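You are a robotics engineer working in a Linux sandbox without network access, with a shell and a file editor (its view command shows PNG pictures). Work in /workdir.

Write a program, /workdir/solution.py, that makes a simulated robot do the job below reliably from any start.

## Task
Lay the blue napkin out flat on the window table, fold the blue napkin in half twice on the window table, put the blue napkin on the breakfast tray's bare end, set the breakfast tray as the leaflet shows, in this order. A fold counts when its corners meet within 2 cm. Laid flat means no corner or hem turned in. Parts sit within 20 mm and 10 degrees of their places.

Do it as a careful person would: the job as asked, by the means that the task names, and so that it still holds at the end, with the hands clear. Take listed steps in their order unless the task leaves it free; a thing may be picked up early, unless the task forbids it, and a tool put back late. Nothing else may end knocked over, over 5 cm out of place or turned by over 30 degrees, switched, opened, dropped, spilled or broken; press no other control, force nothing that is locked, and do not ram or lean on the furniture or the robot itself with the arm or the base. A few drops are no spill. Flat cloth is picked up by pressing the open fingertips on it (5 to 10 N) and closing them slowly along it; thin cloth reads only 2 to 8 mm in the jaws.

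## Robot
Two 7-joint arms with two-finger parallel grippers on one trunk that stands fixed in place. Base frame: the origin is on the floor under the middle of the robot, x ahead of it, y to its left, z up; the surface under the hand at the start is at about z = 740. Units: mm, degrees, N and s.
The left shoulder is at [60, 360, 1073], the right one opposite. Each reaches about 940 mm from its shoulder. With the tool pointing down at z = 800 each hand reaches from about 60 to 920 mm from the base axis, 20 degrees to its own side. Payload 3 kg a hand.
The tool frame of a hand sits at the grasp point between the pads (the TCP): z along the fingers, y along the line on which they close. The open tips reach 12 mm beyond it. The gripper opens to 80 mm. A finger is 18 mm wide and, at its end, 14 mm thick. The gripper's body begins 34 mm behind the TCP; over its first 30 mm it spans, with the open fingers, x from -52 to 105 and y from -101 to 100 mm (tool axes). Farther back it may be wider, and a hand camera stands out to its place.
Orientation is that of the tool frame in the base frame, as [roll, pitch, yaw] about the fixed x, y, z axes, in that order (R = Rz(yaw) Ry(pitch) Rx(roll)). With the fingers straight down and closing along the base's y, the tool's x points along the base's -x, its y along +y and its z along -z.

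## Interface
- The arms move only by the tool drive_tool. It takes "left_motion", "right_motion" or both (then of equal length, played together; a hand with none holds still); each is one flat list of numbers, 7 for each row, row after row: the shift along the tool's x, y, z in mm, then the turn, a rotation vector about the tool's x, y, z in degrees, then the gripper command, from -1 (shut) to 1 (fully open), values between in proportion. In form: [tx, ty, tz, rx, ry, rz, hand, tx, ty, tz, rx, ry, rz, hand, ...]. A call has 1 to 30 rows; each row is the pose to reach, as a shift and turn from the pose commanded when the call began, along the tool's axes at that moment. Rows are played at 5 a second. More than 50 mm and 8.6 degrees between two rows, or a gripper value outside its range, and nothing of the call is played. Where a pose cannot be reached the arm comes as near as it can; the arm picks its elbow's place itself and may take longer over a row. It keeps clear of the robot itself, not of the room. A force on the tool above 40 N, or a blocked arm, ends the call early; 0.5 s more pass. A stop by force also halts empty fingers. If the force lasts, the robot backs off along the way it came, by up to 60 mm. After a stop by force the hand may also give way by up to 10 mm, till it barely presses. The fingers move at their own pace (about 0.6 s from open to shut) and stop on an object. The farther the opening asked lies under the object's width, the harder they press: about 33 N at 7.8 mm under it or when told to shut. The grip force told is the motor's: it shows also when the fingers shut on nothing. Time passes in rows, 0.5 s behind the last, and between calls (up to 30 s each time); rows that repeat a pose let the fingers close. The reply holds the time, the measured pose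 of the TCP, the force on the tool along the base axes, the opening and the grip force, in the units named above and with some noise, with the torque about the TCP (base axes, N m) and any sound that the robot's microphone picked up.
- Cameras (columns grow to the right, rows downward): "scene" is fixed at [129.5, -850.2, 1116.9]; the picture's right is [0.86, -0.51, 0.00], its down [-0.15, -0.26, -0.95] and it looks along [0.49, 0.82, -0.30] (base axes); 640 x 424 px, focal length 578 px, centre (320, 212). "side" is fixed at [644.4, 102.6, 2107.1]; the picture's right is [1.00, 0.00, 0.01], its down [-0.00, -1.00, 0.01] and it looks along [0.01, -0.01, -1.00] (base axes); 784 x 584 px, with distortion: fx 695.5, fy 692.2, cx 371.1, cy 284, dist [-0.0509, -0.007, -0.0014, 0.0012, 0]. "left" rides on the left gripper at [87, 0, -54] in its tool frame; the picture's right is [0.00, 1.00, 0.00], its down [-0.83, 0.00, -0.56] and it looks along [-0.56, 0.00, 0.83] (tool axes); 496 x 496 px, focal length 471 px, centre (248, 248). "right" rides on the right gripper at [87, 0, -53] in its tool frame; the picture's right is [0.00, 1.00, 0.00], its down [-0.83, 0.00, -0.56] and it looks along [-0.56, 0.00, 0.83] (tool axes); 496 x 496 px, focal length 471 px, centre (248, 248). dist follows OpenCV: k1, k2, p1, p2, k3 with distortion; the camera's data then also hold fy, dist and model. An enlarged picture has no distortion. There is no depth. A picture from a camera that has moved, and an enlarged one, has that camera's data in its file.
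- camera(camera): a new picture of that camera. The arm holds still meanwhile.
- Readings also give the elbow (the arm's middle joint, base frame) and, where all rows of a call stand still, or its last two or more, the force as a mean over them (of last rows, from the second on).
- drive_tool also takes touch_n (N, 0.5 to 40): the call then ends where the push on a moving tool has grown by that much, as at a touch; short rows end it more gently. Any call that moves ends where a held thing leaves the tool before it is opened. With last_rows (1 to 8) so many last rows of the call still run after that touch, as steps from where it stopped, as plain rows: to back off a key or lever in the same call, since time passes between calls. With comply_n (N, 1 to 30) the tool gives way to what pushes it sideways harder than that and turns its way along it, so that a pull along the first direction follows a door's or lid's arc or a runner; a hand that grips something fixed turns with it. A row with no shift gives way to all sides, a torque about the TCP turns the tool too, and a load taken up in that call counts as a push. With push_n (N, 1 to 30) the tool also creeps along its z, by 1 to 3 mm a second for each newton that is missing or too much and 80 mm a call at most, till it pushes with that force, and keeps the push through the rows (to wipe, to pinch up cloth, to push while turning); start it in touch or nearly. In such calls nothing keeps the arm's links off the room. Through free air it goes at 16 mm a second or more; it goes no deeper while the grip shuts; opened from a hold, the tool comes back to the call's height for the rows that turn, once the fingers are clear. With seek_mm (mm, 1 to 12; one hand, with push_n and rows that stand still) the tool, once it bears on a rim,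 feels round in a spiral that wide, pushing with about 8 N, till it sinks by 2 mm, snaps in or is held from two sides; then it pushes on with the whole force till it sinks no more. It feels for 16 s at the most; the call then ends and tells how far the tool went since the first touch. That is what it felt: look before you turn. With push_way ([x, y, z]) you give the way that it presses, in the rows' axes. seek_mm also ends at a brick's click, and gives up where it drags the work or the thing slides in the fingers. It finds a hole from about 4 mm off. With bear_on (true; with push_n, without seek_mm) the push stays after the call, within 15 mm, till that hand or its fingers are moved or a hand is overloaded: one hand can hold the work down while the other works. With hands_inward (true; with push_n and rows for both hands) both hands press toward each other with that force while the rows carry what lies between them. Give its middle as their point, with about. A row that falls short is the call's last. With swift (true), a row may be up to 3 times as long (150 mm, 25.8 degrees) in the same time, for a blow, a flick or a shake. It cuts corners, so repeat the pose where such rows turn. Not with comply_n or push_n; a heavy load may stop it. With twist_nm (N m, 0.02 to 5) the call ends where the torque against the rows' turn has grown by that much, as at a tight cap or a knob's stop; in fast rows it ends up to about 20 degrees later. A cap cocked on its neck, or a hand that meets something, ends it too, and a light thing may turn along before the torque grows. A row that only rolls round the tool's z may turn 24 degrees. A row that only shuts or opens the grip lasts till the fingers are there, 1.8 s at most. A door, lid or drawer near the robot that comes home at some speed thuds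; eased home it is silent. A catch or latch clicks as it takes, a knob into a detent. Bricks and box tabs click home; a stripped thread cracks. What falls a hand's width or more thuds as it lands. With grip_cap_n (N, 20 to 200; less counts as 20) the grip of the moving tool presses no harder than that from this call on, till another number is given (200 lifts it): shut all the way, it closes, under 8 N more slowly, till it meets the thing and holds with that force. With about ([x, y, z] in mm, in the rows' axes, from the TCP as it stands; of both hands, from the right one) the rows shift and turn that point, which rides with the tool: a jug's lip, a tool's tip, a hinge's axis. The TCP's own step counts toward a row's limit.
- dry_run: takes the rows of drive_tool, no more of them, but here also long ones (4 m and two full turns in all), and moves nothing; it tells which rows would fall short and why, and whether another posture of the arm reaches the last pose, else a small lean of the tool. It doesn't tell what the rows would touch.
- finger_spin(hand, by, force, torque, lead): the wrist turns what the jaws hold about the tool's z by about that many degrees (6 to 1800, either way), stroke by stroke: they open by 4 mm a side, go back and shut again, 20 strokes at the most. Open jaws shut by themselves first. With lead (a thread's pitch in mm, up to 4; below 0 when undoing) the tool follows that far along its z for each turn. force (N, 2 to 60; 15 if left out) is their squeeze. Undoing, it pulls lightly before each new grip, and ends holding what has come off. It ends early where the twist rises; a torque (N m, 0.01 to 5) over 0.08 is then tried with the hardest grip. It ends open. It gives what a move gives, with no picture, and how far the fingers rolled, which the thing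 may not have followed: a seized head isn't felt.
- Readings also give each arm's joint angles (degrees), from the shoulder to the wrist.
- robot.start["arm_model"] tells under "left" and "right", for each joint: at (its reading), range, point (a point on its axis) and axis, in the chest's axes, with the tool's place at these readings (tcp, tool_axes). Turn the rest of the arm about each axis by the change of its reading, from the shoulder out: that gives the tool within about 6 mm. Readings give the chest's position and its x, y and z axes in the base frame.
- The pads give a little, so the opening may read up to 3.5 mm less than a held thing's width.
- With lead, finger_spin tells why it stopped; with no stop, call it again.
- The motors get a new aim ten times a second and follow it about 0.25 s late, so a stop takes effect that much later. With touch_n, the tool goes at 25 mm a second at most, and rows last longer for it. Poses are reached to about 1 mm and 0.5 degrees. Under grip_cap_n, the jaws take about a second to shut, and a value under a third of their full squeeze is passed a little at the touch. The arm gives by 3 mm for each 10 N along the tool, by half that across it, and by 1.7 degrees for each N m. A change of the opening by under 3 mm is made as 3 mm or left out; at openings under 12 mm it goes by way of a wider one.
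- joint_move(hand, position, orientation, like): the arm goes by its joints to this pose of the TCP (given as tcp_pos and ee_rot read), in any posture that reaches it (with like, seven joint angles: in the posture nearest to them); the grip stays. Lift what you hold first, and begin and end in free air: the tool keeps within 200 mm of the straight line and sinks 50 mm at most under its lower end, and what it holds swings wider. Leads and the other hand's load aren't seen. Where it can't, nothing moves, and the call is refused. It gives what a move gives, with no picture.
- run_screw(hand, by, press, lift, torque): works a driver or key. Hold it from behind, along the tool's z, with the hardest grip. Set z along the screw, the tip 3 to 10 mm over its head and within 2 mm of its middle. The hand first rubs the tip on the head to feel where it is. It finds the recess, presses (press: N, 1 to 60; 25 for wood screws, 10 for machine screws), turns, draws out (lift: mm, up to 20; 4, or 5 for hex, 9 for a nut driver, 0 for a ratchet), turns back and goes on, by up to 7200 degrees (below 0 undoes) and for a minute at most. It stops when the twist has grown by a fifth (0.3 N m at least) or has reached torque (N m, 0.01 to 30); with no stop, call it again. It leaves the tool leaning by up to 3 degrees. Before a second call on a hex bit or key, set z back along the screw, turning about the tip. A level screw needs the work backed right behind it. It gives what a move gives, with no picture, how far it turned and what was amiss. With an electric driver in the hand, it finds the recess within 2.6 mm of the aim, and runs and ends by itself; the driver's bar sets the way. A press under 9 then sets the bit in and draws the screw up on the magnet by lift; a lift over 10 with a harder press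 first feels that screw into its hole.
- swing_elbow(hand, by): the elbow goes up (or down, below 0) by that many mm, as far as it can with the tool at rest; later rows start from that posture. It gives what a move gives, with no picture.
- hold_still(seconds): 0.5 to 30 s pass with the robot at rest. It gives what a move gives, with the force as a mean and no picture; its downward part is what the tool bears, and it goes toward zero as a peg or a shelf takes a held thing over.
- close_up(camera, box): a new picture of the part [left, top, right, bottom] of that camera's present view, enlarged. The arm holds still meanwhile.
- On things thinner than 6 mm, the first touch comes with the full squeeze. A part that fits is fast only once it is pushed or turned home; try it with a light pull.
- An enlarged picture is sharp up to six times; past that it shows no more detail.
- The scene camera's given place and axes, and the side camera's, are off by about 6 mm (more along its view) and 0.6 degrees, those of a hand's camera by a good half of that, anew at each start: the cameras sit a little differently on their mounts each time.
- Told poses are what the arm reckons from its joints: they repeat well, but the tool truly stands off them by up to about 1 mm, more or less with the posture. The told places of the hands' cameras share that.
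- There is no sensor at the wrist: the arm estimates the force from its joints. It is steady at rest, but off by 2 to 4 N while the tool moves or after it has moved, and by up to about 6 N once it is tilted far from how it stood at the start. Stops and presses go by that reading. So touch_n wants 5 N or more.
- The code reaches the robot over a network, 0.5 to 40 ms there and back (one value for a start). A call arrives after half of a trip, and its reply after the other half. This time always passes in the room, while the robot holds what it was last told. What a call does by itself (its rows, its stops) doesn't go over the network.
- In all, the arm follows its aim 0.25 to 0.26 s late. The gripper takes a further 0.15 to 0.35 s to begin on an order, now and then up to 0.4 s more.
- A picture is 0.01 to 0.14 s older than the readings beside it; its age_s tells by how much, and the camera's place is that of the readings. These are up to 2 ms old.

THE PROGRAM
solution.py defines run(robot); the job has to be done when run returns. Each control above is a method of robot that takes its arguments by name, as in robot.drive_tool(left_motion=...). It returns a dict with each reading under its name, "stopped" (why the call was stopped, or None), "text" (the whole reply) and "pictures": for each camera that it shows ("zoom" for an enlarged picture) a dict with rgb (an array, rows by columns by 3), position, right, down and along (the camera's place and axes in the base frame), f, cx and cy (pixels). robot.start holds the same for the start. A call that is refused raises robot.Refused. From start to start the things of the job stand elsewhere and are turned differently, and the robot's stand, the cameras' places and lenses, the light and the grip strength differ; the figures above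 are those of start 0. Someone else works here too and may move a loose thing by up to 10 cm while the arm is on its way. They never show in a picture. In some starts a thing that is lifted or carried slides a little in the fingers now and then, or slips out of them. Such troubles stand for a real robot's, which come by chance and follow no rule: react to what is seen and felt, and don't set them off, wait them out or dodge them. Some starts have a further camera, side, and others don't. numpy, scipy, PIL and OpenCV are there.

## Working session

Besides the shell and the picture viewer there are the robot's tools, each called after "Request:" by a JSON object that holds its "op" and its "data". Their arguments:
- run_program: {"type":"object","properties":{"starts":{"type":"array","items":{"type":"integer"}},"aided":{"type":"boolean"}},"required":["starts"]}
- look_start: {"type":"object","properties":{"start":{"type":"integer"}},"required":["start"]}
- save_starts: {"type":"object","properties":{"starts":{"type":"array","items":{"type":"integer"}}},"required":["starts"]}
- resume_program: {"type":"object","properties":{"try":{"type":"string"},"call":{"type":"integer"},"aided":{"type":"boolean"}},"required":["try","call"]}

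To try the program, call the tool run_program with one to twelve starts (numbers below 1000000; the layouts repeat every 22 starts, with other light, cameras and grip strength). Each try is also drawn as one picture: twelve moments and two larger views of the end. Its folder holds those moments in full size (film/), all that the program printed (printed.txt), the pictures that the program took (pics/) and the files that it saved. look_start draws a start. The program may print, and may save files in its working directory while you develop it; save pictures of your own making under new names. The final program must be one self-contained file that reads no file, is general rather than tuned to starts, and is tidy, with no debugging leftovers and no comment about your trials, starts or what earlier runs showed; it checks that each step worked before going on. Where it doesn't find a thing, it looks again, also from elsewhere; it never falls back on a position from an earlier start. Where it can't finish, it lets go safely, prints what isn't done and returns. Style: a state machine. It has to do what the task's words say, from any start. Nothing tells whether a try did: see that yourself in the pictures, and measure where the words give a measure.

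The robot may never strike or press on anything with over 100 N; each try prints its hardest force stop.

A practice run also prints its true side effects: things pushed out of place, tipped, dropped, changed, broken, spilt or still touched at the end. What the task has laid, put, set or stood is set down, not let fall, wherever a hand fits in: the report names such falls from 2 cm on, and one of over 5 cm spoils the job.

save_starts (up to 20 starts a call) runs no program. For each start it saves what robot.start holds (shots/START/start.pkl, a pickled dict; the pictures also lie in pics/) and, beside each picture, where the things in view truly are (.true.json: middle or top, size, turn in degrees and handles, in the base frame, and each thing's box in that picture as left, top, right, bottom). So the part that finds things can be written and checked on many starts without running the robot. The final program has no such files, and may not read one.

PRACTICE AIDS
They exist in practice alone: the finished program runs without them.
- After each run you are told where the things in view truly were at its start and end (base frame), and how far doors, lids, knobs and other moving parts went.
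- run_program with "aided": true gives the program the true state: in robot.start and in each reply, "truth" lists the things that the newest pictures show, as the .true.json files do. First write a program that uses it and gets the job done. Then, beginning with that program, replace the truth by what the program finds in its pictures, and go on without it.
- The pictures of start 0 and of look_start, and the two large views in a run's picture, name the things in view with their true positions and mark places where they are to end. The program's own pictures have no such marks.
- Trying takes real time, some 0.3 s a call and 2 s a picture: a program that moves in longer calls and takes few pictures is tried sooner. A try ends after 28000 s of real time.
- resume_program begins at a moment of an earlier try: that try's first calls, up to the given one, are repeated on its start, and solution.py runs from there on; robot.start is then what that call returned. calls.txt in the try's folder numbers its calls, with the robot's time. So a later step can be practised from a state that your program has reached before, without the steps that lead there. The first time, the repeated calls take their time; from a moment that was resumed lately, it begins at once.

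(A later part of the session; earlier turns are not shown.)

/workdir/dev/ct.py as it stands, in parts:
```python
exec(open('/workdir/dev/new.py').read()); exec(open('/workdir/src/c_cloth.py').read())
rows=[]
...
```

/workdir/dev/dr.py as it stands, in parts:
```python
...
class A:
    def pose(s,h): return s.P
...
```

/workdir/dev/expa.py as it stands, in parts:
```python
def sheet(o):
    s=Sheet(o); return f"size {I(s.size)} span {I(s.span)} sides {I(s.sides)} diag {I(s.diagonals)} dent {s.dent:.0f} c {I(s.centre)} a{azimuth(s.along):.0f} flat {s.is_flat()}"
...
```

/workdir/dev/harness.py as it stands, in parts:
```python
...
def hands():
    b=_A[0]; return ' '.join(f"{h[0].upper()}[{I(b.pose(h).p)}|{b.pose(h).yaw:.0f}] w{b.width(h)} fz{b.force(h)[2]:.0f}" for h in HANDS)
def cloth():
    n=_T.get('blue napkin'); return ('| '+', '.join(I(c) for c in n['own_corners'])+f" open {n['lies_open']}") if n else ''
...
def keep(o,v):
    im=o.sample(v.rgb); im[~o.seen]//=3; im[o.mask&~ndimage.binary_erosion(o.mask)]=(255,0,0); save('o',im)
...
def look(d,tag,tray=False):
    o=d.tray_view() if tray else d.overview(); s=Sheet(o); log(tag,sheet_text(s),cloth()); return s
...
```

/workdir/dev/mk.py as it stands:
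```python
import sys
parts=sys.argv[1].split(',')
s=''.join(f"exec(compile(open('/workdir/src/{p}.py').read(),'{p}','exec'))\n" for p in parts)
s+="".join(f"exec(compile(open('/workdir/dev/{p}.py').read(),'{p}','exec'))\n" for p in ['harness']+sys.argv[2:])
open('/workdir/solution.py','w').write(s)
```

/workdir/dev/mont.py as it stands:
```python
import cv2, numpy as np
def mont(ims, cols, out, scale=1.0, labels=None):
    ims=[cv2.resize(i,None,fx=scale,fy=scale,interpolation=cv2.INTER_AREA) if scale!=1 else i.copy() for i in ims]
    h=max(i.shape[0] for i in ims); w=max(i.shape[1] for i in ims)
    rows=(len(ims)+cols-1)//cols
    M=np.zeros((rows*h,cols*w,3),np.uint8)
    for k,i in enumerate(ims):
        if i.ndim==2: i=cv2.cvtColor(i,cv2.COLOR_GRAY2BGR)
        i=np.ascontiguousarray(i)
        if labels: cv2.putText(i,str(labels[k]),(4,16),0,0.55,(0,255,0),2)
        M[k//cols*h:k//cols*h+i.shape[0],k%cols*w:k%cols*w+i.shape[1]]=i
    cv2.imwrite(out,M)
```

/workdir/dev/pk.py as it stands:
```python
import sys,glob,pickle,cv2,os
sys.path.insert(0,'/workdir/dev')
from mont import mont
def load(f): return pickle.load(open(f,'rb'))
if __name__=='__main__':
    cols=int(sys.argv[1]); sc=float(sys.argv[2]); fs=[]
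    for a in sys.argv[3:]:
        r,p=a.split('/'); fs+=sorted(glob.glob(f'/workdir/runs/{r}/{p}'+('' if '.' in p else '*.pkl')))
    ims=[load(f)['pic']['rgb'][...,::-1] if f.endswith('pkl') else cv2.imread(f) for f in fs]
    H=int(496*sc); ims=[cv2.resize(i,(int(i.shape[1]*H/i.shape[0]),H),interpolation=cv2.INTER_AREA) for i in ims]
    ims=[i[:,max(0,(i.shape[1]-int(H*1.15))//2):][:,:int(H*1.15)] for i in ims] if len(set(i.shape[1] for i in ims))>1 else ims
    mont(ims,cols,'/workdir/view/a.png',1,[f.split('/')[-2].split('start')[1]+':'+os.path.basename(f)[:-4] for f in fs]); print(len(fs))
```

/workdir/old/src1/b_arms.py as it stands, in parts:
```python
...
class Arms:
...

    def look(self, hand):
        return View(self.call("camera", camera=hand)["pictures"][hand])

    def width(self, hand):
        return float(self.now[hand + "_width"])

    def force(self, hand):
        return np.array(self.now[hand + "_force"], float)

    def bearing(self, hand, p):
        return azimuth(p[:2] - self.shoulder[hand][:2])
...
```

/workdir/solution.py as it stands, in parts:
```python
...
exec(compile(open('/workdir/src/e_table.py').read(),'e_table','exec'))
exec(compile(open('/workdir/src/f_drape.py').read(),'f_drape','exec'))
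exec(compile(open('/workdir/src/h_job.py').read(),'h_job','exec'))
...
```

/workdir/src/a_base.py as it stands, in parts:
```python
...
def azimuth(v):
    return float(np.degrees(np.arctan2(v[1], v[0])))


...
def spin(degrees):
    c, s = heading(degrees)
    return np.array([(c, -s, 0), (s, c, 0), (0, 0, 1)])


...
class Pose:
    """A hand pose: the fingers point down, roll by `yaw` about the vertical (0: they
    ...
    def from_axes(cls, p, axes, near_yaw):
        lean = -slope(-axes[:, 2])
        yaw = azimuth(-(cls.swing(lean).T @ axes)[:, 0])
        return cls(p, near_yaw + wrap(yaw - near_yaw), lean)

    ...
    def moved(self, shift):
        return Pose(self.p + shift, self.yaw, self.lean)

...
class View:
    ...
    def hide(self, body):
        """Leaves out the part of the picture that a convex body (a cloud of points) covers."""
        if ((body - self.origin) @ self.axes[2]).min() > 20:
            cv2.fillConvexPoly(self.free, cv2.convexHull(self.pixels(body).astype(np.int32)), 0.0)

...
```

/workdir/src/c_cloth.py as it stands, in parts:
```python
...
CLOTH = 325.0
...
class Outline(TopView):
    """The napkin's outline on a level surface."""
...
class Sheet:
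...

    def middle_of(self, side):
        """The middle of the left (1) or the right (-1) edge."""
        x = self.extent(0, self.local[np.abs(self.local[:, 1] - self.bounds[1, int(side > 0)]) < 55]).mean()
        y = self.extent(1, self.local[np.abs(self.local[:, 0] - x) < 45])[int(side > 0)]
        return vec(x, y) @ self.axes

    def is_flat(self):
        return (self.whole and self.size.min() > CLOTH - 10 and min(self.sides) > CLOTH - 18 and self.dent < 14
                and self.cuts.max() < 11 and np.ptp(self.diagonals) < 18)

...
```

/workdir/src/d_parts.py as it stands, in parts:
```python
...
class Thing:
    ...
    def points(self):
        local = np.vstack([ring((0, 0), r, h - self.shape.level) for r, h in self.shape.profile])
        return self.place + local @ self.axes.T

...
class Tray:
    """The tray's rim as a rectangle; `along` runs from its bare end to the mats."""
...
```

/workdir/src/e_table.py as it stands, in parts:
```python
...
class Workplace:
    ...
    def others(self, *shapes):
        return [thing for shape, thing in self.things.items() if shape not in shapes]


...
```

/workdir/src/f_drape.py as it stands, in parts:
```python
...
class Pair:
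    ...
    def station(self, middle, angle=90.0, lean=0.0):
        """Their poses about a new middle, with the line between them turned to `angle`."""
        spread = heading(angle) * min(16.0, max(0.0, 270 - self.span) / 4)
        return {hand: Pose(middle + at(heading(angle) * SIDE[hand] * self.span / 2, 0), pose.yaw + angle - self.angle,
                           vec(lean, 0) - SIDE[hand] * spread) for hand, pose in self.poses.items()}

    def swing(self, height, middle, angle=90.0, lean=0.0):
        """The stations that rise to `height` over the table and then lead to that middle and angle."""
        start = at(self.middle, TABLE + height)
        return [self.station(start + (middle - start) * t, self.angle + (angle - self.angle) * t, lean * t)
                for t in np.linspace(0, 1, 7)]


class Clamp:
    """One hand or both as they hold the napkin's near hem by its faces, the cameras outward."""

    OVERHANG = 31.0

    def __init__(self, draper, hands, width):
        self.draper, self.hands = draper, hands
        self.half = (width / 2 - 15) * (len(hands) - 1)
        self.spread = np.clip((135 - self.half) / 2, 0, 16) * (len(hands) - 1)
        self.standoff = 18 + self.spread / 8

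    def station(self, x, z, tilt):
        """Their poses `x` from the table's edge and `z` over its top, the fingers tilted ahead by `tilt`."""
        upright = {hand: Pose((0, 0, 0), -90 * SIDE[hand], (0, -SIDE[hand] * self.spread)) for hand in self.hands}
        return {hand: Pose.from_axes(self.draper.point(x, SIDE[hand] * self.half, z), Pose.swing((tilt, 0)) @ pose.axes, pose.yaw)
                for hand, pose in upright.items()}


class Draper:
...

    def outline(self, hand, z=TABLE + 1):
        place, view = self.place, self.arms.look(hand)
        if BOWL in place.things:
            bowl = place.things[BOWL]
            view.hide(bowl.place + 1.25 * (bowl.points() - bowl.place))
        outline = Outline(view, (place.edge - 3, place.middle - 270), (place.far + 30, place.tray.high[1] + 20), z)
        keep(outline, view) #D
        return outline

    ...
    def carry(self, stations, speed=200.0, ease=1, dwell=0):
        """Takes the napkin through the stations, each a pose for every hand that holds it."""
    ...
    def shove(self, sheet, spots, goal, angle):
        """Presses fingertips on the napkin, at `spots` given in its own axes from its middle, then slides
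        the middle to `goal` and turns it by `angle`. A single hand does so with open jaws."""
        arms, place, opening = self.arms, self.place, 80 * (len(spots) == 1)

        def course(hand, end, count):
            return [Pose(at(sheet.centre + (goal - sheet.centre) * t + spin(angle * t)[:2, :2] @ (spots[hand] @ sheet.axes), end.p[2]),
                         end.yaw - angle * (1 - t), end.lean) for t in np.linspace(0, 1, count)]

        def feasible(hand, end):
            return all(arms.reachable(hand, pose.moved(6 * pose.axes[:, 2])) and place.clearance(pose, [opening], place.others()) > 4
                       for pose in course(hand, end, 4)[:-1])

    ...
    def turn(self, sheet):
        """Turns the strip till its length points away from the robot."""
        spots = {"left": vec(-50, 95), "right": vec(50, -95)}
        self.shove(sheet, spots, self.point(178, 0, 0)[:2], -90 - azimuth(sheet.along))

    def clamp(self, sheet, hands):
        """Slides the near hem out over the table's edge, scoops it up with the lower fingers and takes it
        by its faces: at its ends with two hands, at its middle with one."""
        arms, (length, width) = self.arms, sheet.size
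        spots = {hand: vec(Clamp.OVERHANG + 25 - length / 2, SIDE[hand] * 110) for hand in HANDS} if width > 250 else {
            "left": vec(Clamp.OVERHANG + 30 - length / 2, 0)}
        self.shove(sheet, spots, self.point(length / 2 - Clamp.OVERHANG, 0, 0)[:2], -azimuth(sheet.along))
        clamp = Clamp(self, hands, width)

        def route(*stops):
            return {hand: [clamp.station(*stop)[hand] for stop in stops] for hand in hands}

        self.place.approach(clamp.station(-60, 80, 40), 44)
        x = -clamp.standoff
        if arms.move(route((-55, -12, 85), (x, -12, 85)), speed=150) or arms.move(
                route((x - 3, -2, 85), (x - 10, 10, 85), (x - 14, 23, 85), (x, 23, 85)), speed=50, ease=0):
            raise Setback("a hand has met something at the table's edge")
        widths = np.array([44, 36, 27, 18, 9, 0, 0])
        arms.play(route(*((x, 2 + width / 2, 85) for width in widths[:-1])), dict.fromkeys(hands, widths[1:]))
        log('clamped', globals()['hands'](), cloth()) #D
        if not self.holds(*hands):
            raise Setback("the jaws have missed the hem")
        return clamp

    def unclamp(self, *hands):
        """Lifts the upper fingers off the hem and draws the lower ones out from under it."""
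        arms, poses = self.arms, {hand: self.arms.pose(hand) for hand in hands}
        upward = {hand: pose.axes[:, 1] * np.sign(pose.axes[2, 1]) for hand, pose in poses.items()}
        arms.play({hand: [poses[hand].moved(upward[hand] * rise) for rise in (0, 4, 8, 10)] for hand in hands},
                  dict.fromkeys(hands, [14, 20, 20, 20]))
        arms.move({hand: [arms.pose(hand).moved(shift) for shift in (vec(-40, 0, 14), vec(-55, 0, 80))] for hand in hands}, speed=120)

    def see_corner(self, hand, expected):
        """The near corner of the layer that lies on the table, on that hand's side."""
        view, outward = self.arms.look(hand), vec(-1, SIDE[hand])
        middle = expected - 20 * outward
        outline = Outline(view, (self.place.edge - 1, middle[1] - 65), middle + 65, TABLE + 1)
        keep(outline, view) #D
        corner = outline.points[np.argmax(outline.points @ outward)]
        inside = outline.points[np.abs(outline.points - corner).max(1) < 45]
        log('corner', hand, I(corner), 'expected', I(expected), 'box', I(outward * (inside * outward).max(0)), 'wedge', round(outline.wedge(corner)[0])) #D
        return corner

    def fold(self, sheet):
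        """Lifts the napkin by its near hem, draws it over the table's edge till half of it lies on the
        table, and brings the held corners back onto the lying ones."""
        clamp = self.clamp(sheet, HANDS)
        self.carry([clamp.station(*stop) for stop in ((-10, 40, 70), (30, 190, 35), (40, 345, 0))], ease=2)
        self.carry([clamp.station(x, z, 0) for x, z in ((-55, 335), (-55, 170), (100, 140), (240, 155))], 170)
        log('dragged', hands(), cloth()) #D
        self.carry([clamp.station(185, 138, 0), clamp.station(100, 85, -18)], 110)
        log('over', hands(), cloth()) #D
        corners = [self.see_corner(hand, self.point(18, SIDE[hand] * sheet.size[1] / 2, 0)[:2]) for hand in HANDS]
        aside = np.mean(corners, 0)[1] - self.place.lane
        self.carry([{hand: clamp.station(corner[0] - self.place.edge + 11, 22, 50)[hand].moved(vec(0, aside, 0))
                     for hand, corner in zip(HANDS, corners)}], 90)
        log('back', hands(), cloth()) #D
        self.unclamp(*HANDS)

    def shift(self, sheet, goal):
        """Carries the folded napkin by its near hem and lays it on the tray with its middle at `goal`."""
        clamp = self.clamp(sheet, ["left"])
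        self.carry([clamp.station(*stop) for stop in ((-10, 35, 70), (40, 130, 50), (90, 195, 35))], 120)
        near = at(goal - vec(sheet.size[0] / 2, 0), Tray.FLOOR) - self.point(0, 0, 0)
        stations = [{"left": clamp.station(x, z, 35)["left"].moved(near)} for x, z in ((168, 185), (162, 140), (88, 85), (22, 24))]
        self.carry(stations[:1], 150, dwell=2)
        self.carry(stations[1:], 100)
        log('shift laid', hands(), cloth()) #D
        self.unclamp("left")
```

Request:
{"op": "resume_program", "data": {"try": "024_start20", "call": 72, "aided": true}}

```text
start 20: the program ran to its end; ended at 149 s after 14 calls; force stops 0; side effects: napkin is still touched; picture: runs/034_start20/film.png
truly, at the start (base frame, mm): blue napkin middle [765.0, -26.0, 758.0], its own corners [[758.0, 8.0, 741.0], [855.0, 34.0, 743.0], [709.0, -93.0, 741.0], [655.0, -81.0, 754.0]], 21% lying open; window table top [925.0, -50.0, 740.0], turned -90.0 degrees; breakfast tray's bare end top [673.0, 275.0, 747.0], turned -90.0 degrees; coffee bowl middle [765.0, -325.0, 782.0], turned -90.0 degrees; egg cup middle [790.0, -515.0, 761.0], turned -173.0 degrees; butter pot middle [575.0, -247.0, 760.0], turned -71.0 degrees; boiled egg middle [715.0, -420.0, 780.0], turned -90.0 degrees; butter pot lid middle [632.0, -405.0, 767.0], turned -90.0 degrees; breakfast tray middle [745.0, 275.0, 750.0], turned -90.0 degrees; crockery board middle [710.0, -360.0, 751.0], turned -90.0 degrees; breakfast leaflet middle [1077.0, -12.0, 873.0], turned -87.0 degrees
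truly, at the end (base frame, mm): blue napkin middle [661.0, -36.0, 740.0], its own corners [[499.0, -191.0, 743.0], [506.0, 103.0, 742.0], [828.0, 127.0, 741.0], [825.0, -198.0, 745.0]], 94% lying open; window table top [925.0, -50.0, 740.0], turned -90.0 degrees; breakfast tray's bare end top [673.0, 275.0, 747.0], turned -90.0 degrees; coffee bowl middle [765.0, -325.0, 782.0], turned -90.0 degrees; egg cup middle [790.0, -515.0, 761.0], turned -173.0 degrees; butter pot middle [575.0, -247.0, 760.0], turned -71.0 degrees; boiled egg middle [715.0, -420.0, 780.0], turned -90.0 degrees; butter pot lid middle [632.0, -405.0, 767.0], turned -90.0 degrees; crockery board middle [710.0, -360.0, 751.0], turned -90.0 degrees; breakfast tray middle [745.0, 275.0, 750.0], turned -90.0 degrees; brown carton back bottom flap middle [784.0, -195.0, 521.0], turned to 0.0 degrees (shut 90.0, open 0.0); brown carton left bottom flap middle [788.0, -15.0, 518.0], turned to 0.0 degrees (shut 90.0, open 0.0); brown carton front bottom flap middle [784.0, -45.0, 512.0], turned to 0.0 degrees (shut 90.0, open 0.0); brown carton back wall middle [870.0, -195.0, 521.0], turned to 178.0 degrees (shut 90.0, open 0.0); brown carton left wall middle [870.0, -15.0, 518.0], turned to 2.0 degrees (shut 90.0, open 0.0)
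truly, parts that move: brown carton back bottom flap turns from 90 (shut) to 0 (open) degrees: 0 at the start, 0 to 0 on the way, 0 at the end; brown carton left bottom flap turns from 90 (shut) to 0 (open) degrees: 0 at the start, 0 to 0 on the way, 0 at the end; brown carton right bottom flap turns from 90 (shut) to 0 (open) degrees: -0 at the start, -0 to -0 on the way, -0 at the end; brown carton front bottom flap turns from 90 (shut) to 0 (open) degrees: 0 at the start, 0 to 0 on the way, 0 at the end; brown carton back wall turns from 90 (shut) to 0 (open) degrees: 178 at the start, 178 to 178 on the way, 178 at the end; brown carton left wall turns from 90 (shut) to 0 (open) degrees: 2 at the start, 2 to 2 on the way, 2 at the end
variant (31,15,-17,((-3,-2),(-11,10),(-15,23),(-13,31),(0,26)),0)
at 44 44 ['5 15 -13', '-2 -14 -8'] abs ['-13 -25', '-21 -19']
-3 -2 44 44 ['10 15 -22', '1 -15 -17'] abs ['-13 -24', '-21 -19']
-11 10 44 44 ['10 16 -22', '2 -14 -17'] abs ['-20 -12', '-28 -8']
-15 23 44 44 ['2 14 -20', '3 -14 -22'] abs ['-31 2', '-31 1']
-13 31 44 44 ['3 11 -18', '4 -12 -19'] abs ['-30 13', '-28 12']
0 26 44 44 ['1 -8 -3', '-6 -9 -14'] abs ['-18 23', '-25 12']
shut 2 2 ['0 -8 0', '-6 -8 0'] abs ['-19 2', '-26 3']
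```

Request:
{"op": "resume_program", "data": {"try": "024_start20", "call": 72, "aided": true}}

```text
start 20: the program ran to its end; ended at 149 s after 14 calls; force stops 0; side effects: napkin is still touched; picture: runs/035_start20/film.png
truly, at the start (base frame, mm): blue napkin middle [765.0, -26.0, 758.0], its own corners [[758.0, 8.0, 741.0], [855.0, 34.0, 743.0], [709.0, -93.0, 741.0], [655.0, -81.0, 754.0]], 21% lying open; window table top [925.0, -50.0, 740.0], turned -90.0 degrees; breakfast tray's bare end top [673.0, 275.0, 747.0], turned -90.0 degrees; coffee bowl middle [765.0, -325.0, 782.0], turned -90.0 degrees; egg cup middle [790.0, -515.0, 761.0], turned -173.0 degrees; butter pot middle [575.0, -247.0, 760.0], turned -71.0 degrees; boiled egg middle [715.0, -420.0, 780.0], turned -90.0 degrees; butter pot lid middle [632.0, -405.0, 767.0], turned -90.0 degrees; breakfast tray middle [745.0, 275.0, 750.0], turned -90.0 degrees; crockery board middle [710.0, -360.0, 751.0], turned -90.0 degrees; breakfast leaflet middle [1077.0, -12.0, 873.0], turned -87.0 degrees
truly, at the end (base frame, mm): blue napkin middle [665.0, -36.0, 741.0], its own corners [[503.0, -198.0, 742.0], [499.0, 126.0, 743.0], [832.0, 127.0, 741.0], [830.0, -198.0, 745.0]], 97% lying open; window table top [925.0, -50.0, 740.0], turned -90.0 degrees; breakfast tray's bare end top [673.0, 275.0, 747.0], turned -90.0 degrees; coffee bowl middle [765.0, -325.0, 782.0], turned -90.0 degrees; egg cup middle [790.0, -515.0, 761.0], turned -173.0 degrees; butter pot middle [575.0, -247.0, 760.0], turned -71.0 degrees; boiled egg middle [715.0, -420.0, 780.0], turned -90.0 degrees; butter pot lid middle [632.0, -405.0, 767.0], turned -90.0 degrees; crockery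 board middle [710.0, -360.0, 751.0], turned -90.0 degrees; breakfast tray middle [745.0, 275.0, 750.0], turned -90.0 degrees; brown carton back bottom flap middle [784.0, -195.0, 521.0], turned to 0.0 degrees (shut 90.0, open 0.0); brown carton left bottom flap middle [788.0, -15.0, 518.0], turned to 0.0 degrees (shut 90.0, open 0.0); brown carton front bottom flap middle [784.0, -45.0, 512.0], turned to 0.0 degrees (shut 90.0, open 0.0); brown carton back wall middle [870.0, -195.0, 521.0], turned to 178.0 degrees (shut 90.0, open 0.0); brown carton left wall middle [870.0, -15.0, 518.0], turned to 2.0 degrees (shut 90.0, open 0.0)
truly, parts that move: brown carton back bottom flap turns from 90 (shut) to 0 (open) degrees: 0 at the start, 0 to 0 on the way, 0 at the end; brown carton left bottom flap turns from 90 (shut) to 0 (open) degrees: 0 at the start, 0 to 0 on the way, 0 at the end; brown carton right bottom flap turns from 90 (shut) to 0 (open) degrees: -0 at the start, -0 to -0 on the way, -0 at the end; brown carton front bottom flap turns from 90 (shut) to 0 (open) degrees: 0 at the start, 0 to 0 on the way, 0 at the end; brown carton back wall turns from 90 (shut) to 0 (open) degrees: 178 at the start, 178 to 178 on the way, 178 at the end; brown carton left wall turns from 90 (shut) to 0 (open) degrees: 2 at the start, 2 to 2 on the way, 2 at the end
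variant (27,15,-17,((-3,0),(-8,12),(-10,23),(-9,29),(0,25)),0)
at 44 44 ['-2 16 -5', '-4 -15 7'] abs ['-21 -17', '-24 -5']
-3 0 44 44 ['1 15 -17', '-2 -16 -4'] abs ['-21 -17', '-24 -5']
-8 12 44 44 ['2 16 -22', '2 -16 -16'] abs ['-25 -10', '-25 -4']
-10 23 44 44 ['0 16 -21', '4 -14 -21'] abs ['-29 2', '-25 2']
-9 29 44 44 ['1 14 -21', '3 -15 -22'] abs ['-27 8', '-25 7']
0 25 44 44 ['-9 13 -21', '-5 -14 -18'] abs ['-28 4', '-23 7']
shut 2 2 ['-7 14 1', '-2 -15 0'] abs ['-26 3', '-22 2']
```

```bash
cd /workdir && cut -c1-220 runs/031_start20/log.txt; ls runs/031_start20/*.pkl; python dev/pk.py 2 0.9 '031_start20/p01[0-9]' '031_start20/p02[0-9]'
```

```text
#0 129s edge 523.0
#1 129s LOOK 0 size 331 325 span 338 334 sides 322 326 318 327 diag 455 459 cuts 4 3 4 2 dent 5 c 698 -40 a0 flat True gaps 321 326 331 335 464 465 | 536 -203 742, 532 123 741, 867 122 741, 867 -199 745 open 0.99
#1 129s shove ['588 70 755 -90 0 0', '588 -150 755 60 0 0']
#5 137s shoved L[550 74 753|-90] w0.0 fz7 R[550 -146 754|60] w0.0 fz8 | 497 -199 736, 508 127 717, 830 126 741, 826 -199 745 open 0.96
#10 147s clamped L[505 111 742|-89] w1.8 fz2 R[505 -183 742|90] w1.6 fz7 | 497 -194 743, 504 116 742, 829 126 741, 826 -199 745 open 0.95
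#12 154s dragged L[762 112 895|-90] w1.8 fz0 R[763 -184 895|90] w1.6 fz0 | 763 -196 902, 762 118 895, 500 113 732, 515 -216 739 open 0.76
#13 157s over L[623 112 826|-90] w1.8 fz-1 R[623 -183 825|90] w1.6 fz1 | 625 -195 831, 623 117 826, 515 112 741, 532 -216 741 open 0.55
#14 157s corner left 522 112 expected 541 127 box 522 113 wedge 94
#15 157s corner right 532 -202 expected 541 -198 box 527 -206 wedge 95
#16 162s back L[534 102 762|-90] w1.8 fz-0 R[543 -194 762|90] w1.6 fz3 | 538 -206 765, 534 108 761, 515 112 741, 530 -218 741 open 0.51
#20 170s LOOK 1 size 172 329 span 175 344 sides 327 161 342 165 diag 374 369 cuts 4 -1 -1 4 dent 6 c 606 -47 a0 flat False gaps 13 16 321 322 330 330 | 536 -209 743, 529 112 742, 513 112 741, 527 -218 741 open 0.51
#20 170s slide ['634 75 755 -30 7 -4', '636 -165 755 70 1 4']
#24 179s slid L[816 83 755|-30] w0.0 fz6 R[816 -155 755|70] w0.0 fz9 | 716 -200 743, 711 123 742, 694 124 741, 707 -209 741 open 0.51
#27 185s LOOK 0 size 177 329 span 183 342 sides 328 163 340 175 diag 377 372 cuts 3 2 -2 2 dent 5 c 786 -38 a1 flat False gaps 13 17 324 325 333 333 | 716 -200 743, 711 124 742, 694 124 741, 707 -209 741 open 0.52
runs/031_start20/p001_left.pkl
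runs/031_start20/p014_left.pkl
runs/031_start20/p015_right.pkl
runs/031_start20/p020_left.pkl
runs/031_start20/p027_left.pkl
4
```

View /workdir/view/a.png

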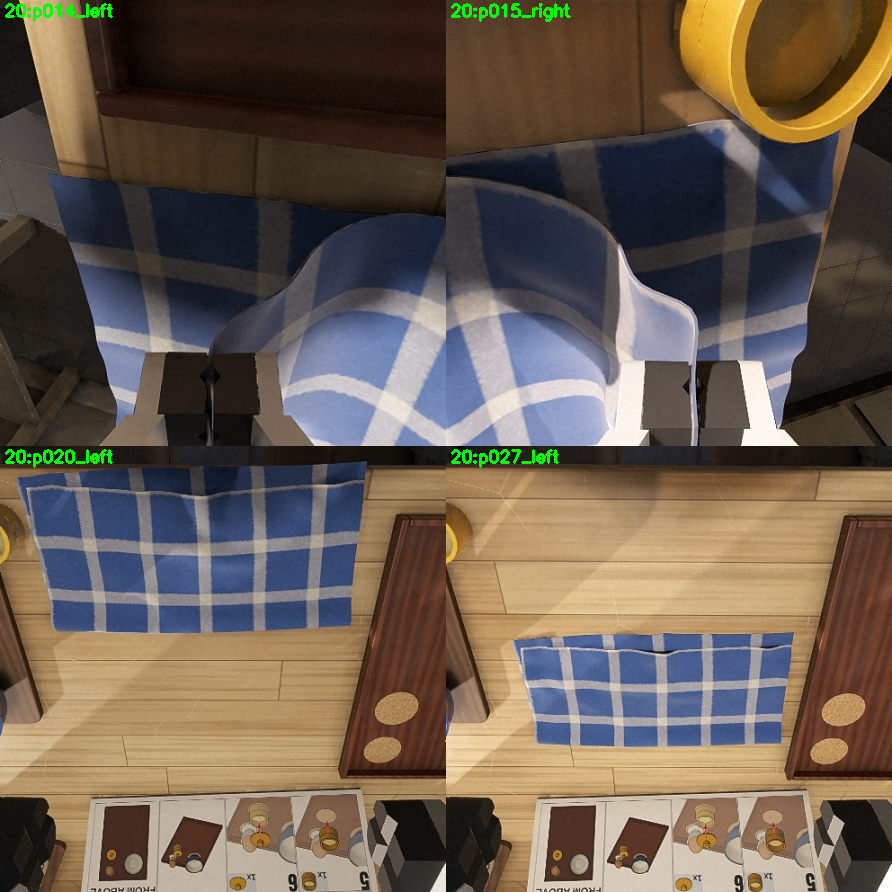

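```bash
cd /workdir && python - <<'EOF'
import re
p='src/f_drape.py'; s=open(p).read()
s=s.replace('''    OVERHANG = 31.0

    def __init__(self, draper, hands, width):
        self.draper, self.hands = draper, hands
        self.half = (width / 2 - 15) * (len(hands) - 1)
        self.spread = np.clip((135 - self.half) / 2, 0, 16) * (len(hands) - 1)
        self.standoff = 18 + self.spread / 8
''','''    OVERHANG = 27.0

    def __init__(self, place, hands, width):
        self.hands = hands
        self.half = (width / 2 - 15) * (len(hands) - 1)
        self.spread = np.clip((135 - self.half) / 2, 0, 16) * (len(hands) - 1)
        self.standoff = 17 + self.spread / 8
        play = 0.4 * max(0.0, CLOTH - width)
        self.origin = vec(place.edge, place.lane - np.clip(place.lane, -play, play), TABLE)

    def point(self, x, y):
        return self.origin[:2] + (x, y)
''')
s=s.replace('''        return {hand: Pose.from_axes(self.draper.point(x, SIDE[hand] * self.half, z), Pose.swing((tilt, 0)) @ pose.axes, pose.yaw)
''','''        return {hand: Pose.from_axes(self.origin + (x, SIDE[hand] * self.half, z), Pose.swing((tilt, 0)) @ pose.axes, pose.yaw)
''')
s=s.replace('''            return [Pose(at(sheet.centre + (goal - sheet.centre) * t + spin(angle * t)[:2, :2] @ (spots[hand] @ sheet.axes), end.p[2]),
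''','''            return [Pose(at(goal + (sheet.centre - goal) * (1 - t) ** ease + spin(angle * t)[:2, :2] @ (spots[hand] @ sheet.axes), end.p[2]),
''')
s=s.replace('''        arms, place, opening = self.arms, self.place, 80 * (len(spots) == 1)
''','''        arms, place, opening, ease = self.arms, self.place, 80 * (len(spots) == 1), 1 + abs(angle) / 90
''')
s=s.replace("self.point(178, 0, 0)[:2], -90","self.point(195, 0, 0)[:2], -90")
s=s.replace('''        self.shove(sheet, spots, self.point(length / 2 - Clamp.OVERHANG, 0, 0)[:2], -azimuth(sheet.along))
        clamp = Clamp(self, hands, width)
''','''        clamp = Clamp(self.place, hands, width)
        self.shove(sheet, spots, clamp.point(length / 2 - Clamp.OVERHANG, 0), -azimuth(sheet.along))
''')
s=s.replace("route((x - 3, -2, 85), (x - 10, 10, 85), (x - 14, 23, 85), (x, 23, 85))","route((x - 3, 0, 85), (x - 8, 12, 85), (x - 10, 23, 85), (x - 9, 27, 85), (x, 24, 85))")
a=s.index("    def see_corner"); b=s.index("    def shift")
s=s[:a]+'''    def see_corner(self, hand, expected):
        """Where the hems of the lying layer meet, near the robot on that hand's side."""
        view, outward = self.look(hand), vec(-1, SIDE[hand])
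        middle = expected - 20 * outward
        outline = Outline(view, (self.place.edge - 1, middle[1] - 65), middle + 65, TABLE + 1)
        keep(outline, view) #D
        tip = outline.points[np.argmax(outline.points @ outward)]
        rim, corner = (tip - outline.rim[outline.sure]) * outward, np.zeros(2)
        for axis in (0, 1, 0):
            hem = rim[(np.abs(rim[:, 1 - axis] - 28) < 22) & (np.abs(rim[:, axis]) < 0.3 * rim[:, 1 - axis] + 8)]
            if len(hem) > 20:
                corner[axis] = np.polyval(np.polyfit(hem[:, 1 - axis], hem[:, axis], 1), corner[1 - axis])
        log('corner', hand, I(tip - corner * outward), 'tip', I(tip), 'expected', I(expected)) #D
        return tip - corner * outward

    def fold(self, sheet):
        """Lifts the napkin by its near hem, draws it over the table's edge till half of it lies on the
        table, and brings the held corners back onto the lying ones."""
        clamp = self.clamp(sheet, HANDS)
        self.carry([clamp.station(*stop) for stop in ((-10, 40, 70), (30, 190, 35), (40, 345, 0))], ease=2)
        self.carry([clamp.station(x, z, 0) for x, z in ((-55, 335), (-55, 170), (100, 130), (290, 100))], 170)
        log('dragged', hands(), cloth()) #D
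        self.carry([clamp.station(200, 135, 0), clamp.station(100, 85, -18)], 110)
        log('over', hands(), cloth()) #D
        corners = [self.see_corner(hand, clamp.point(18, SIDE[hand] * sheet.size[1] / 2)) - clamp.point(0, 0) for hand in HANDS]
        aside = vec(0, np.mean(corners, 0)[1], 0)
        self.carry([{hand: clamp.station(corner[0] + 7, 22, 50)[hand].moved(aside) for hand, corner in zip(HANDS, corners)}], 90)
        log('back', hands(), cloth()) #D
        self.unclamp(*HANDS)

'''+s[b:]
s=s.replace("near = at(goal - vec(sheet.size[0] / 2, 0), Tray.FLOOR) - self.point(0, 0, 0)","near = at(goal - vec(sheet.size[0] / 2, 0), Tray.FLOOR) - clamp.origin")
s=s.replace('''    def outline(self, hand, z=TABLE + 1):
        place, view = self.place, self.arms.look(hand)
        if BOWL in place.things:
            bowl = place.things[BOWL]
            view.hide(bowl.place + 1.25 * (bowl.points() - bowl.place))
''','''    def look(self, hand):
        """A picture with the crockery left out."""
        view = self.arms.look(hand)
        for thing in self.place.others():
            view.hide(thing.place + (1.25 if thing.shape is BOWL else 1.1) * (thing.points() - thing.place))
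        return view

    def outline(self, hand, z=TABLE + 1):
        place, view = self.place, self.look(hand)
''')
open(p,'w').write(s)
p='src/c_cloth.py'; s=open(p).read()
a=s.index("    def middle_of"); b=s.index("    def is_flat"); s=s[:a]+s[b:]
open(p,'w').write(s)
EOF
python dev/mk.py a_base,b_arms,c_cloth,d_parts,e_table,f_drape,h_job e8; echo 0 > dev/queue.txt
```

```text
(no output)
```

Request:
{"op": "resume_program", "data": {"try": "024_start20", "call": 72, "aided": true}}

```text
start 20: the program crashed; ended at 190 s after 78 calls; force stops 0; side effects: none; picture: runs/036_start20/film.png
truly, at the start (base frame, mm): blue napkin middle [765.0, -26.0, 758.0], its own corners [[758.0, 8.0, 741.0], [855.0, 34.0, 743.0], [709.0, -93.0, 741.0], [655.0, -81.0, 754.0]], 21% lying open; window table top [925.0, -50.0, 740.0], turned -90.0 degrees; breakfast tray's bare end top [673.0, 275.0, 747.0], turned -90.0 degrees; coffee bowl middle [765.0, -325.0, 782.0], turned -90.0 degrees; egg cup middle [790.0, -515.0, 761.0], turned -173.0 degrees; butter pot middle [575.0, -247.0, 760.0], turned -71.0 degrees; boiled egg middle [715.0, -420.0, 780.0], turned -90.0 degrees; butter pot lid middle [632.0, -405.0, 767.0], turned -90.0 degrees; breakfast tray middle [745.0, 275.0, 750.0], turned -90.0 degrees; crockery board middle [710.0, -360.0, 751.0], turned -90.0 degrees; breakfast leaflet middle [1077.0, -12.0, 873.0], turned -87.0 degrees
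truly, at the end (base frame, mm): blue napkin middle [615.0, -28.0, 742.0], its own corners [[535.0, -191.0, 742.0], [538.0, 138.0, 742.0], [535.0, 139.0, 741.0], [533.0, -193.0, 741.0]], 50% lying open; window table top [925.0, -50.0, 740.0], turned -90.0 degrees; breakfast tray's bare end top [673.0, 275.0, 747.0], turned -90.0 degrees; coffee bowl middle [765.0, -325.0, 782.0], turned -90.0 degrees; egg cup middle [790.0, -515.0, 761.0], turned -173.0 degrees; butter pot middle [575.0, -247.0, 760.0], turned -71.0 degrees; boiled egg middle [715.0, -420.0, 780.0], turned -90.0 degrees; butter pot lid middle [632.0, -405.0, 767.0], turned -90.0 degrees; crockery board middle [710.0, -360.0, 751.0], turned -90.0 degrees
truly, parts that move: brown carton back bottom flap turns from 90 (shut) to 0 (open) degrees: 0 at the start, 0 to 0 on the way, 0 at the end; brown carton left bottom flap turns from 90 (shut) to 0 (open) degrees: 0 at the start, 0 to 0 on the way, 0 at the end; brown carton right bottom flap turns from 90 (shut) to 0 (open) degrees: -0 at the start, -0 to -0 on the way, -0 at the end; brown carton front bottom flap turns from 90 (shut) to 0 (open) degrees: 0 at the start, 0 to 0 on the way, 0 at the end
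et at the napkin
turn_strip: the hands cannot get at the napkin
turn_strip: the hands cannot get at the napkin
turn_strip: the hands cannot get at the napkin
turn_strip: the hands cannot get at the napkin
turn_strip: the hands cannot get at the napkin
turn_strip: the hands cannot get at the napkin
turn_strip: the hands cannot get at the napkin
turn_strip: the hands cannot get at the napkin
turn_strip: the hands cannot get at the napkin
turn_strip: the hands cannot get at the napkin
turn_strip: the hands cannot get at the napkin
turn_strip: the hands cannot get at the napkin
turn_strip: the hands cannot get at the napkin
turn_strip: the hands cannot get at the napkin
turn_strip: the hands cannot get at the napkin
turn_strip: the hands cannot get at the napkin
turn_strip: the hands cannot get at the napkin
turn_strip: the hands cannot get at the napkin
turn_strip: the hands cannot get at the napkin
turn_strip: the hands cannot get at the napkin
turn_strip: the hands cannot get at the napkin
turn_strip: the hands cannot get at the napkin
turn_strip: the hands cannot get at the napkin
turn_strip: the hands cannot get at the napkin
turn_strip: the hands cannot get at the napkin
turn_strip: the hands cannot get at the napkin
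turn_strip: the hands cannot get at the napkin
turn_strip: the hands cannot get at the napkin
turn_strip: the hands cannot get at the napkin
turn_strip: the hands cannot get at the napkin
turn_strip: the hands cannot get at the napkin
turn_strip: the hands cannot get at the napkin
turn_strip: the hands cannot get at the napkin
turn_strip: the hands cannot get at the napkin
turn_strip: the hands cannot get at the napkin
turn_strip: the hands cannot get at the napkin
turn_strip: the hands cannot get at the napkin
turn_strip: the hands cannot get at the napkin
turn_strip: the hands cannot get at the napkin
turn_strip: the hands cannot get at the napkin
turn_strip: the hands cannot get at the napkin
turn_strip: the hands cannot get at the napkin
turn_strip: the hands cannot get at the napkin
turn_strip: the hands cannot get at the napkin
turn_strip: the hands cannot get at the napkin
Traceback (most recent call last):
  File "e8", line 3, in run
  File "h_job", line 26, in run
AttributeError: 'Job' object has no attribute 'give_up'
```

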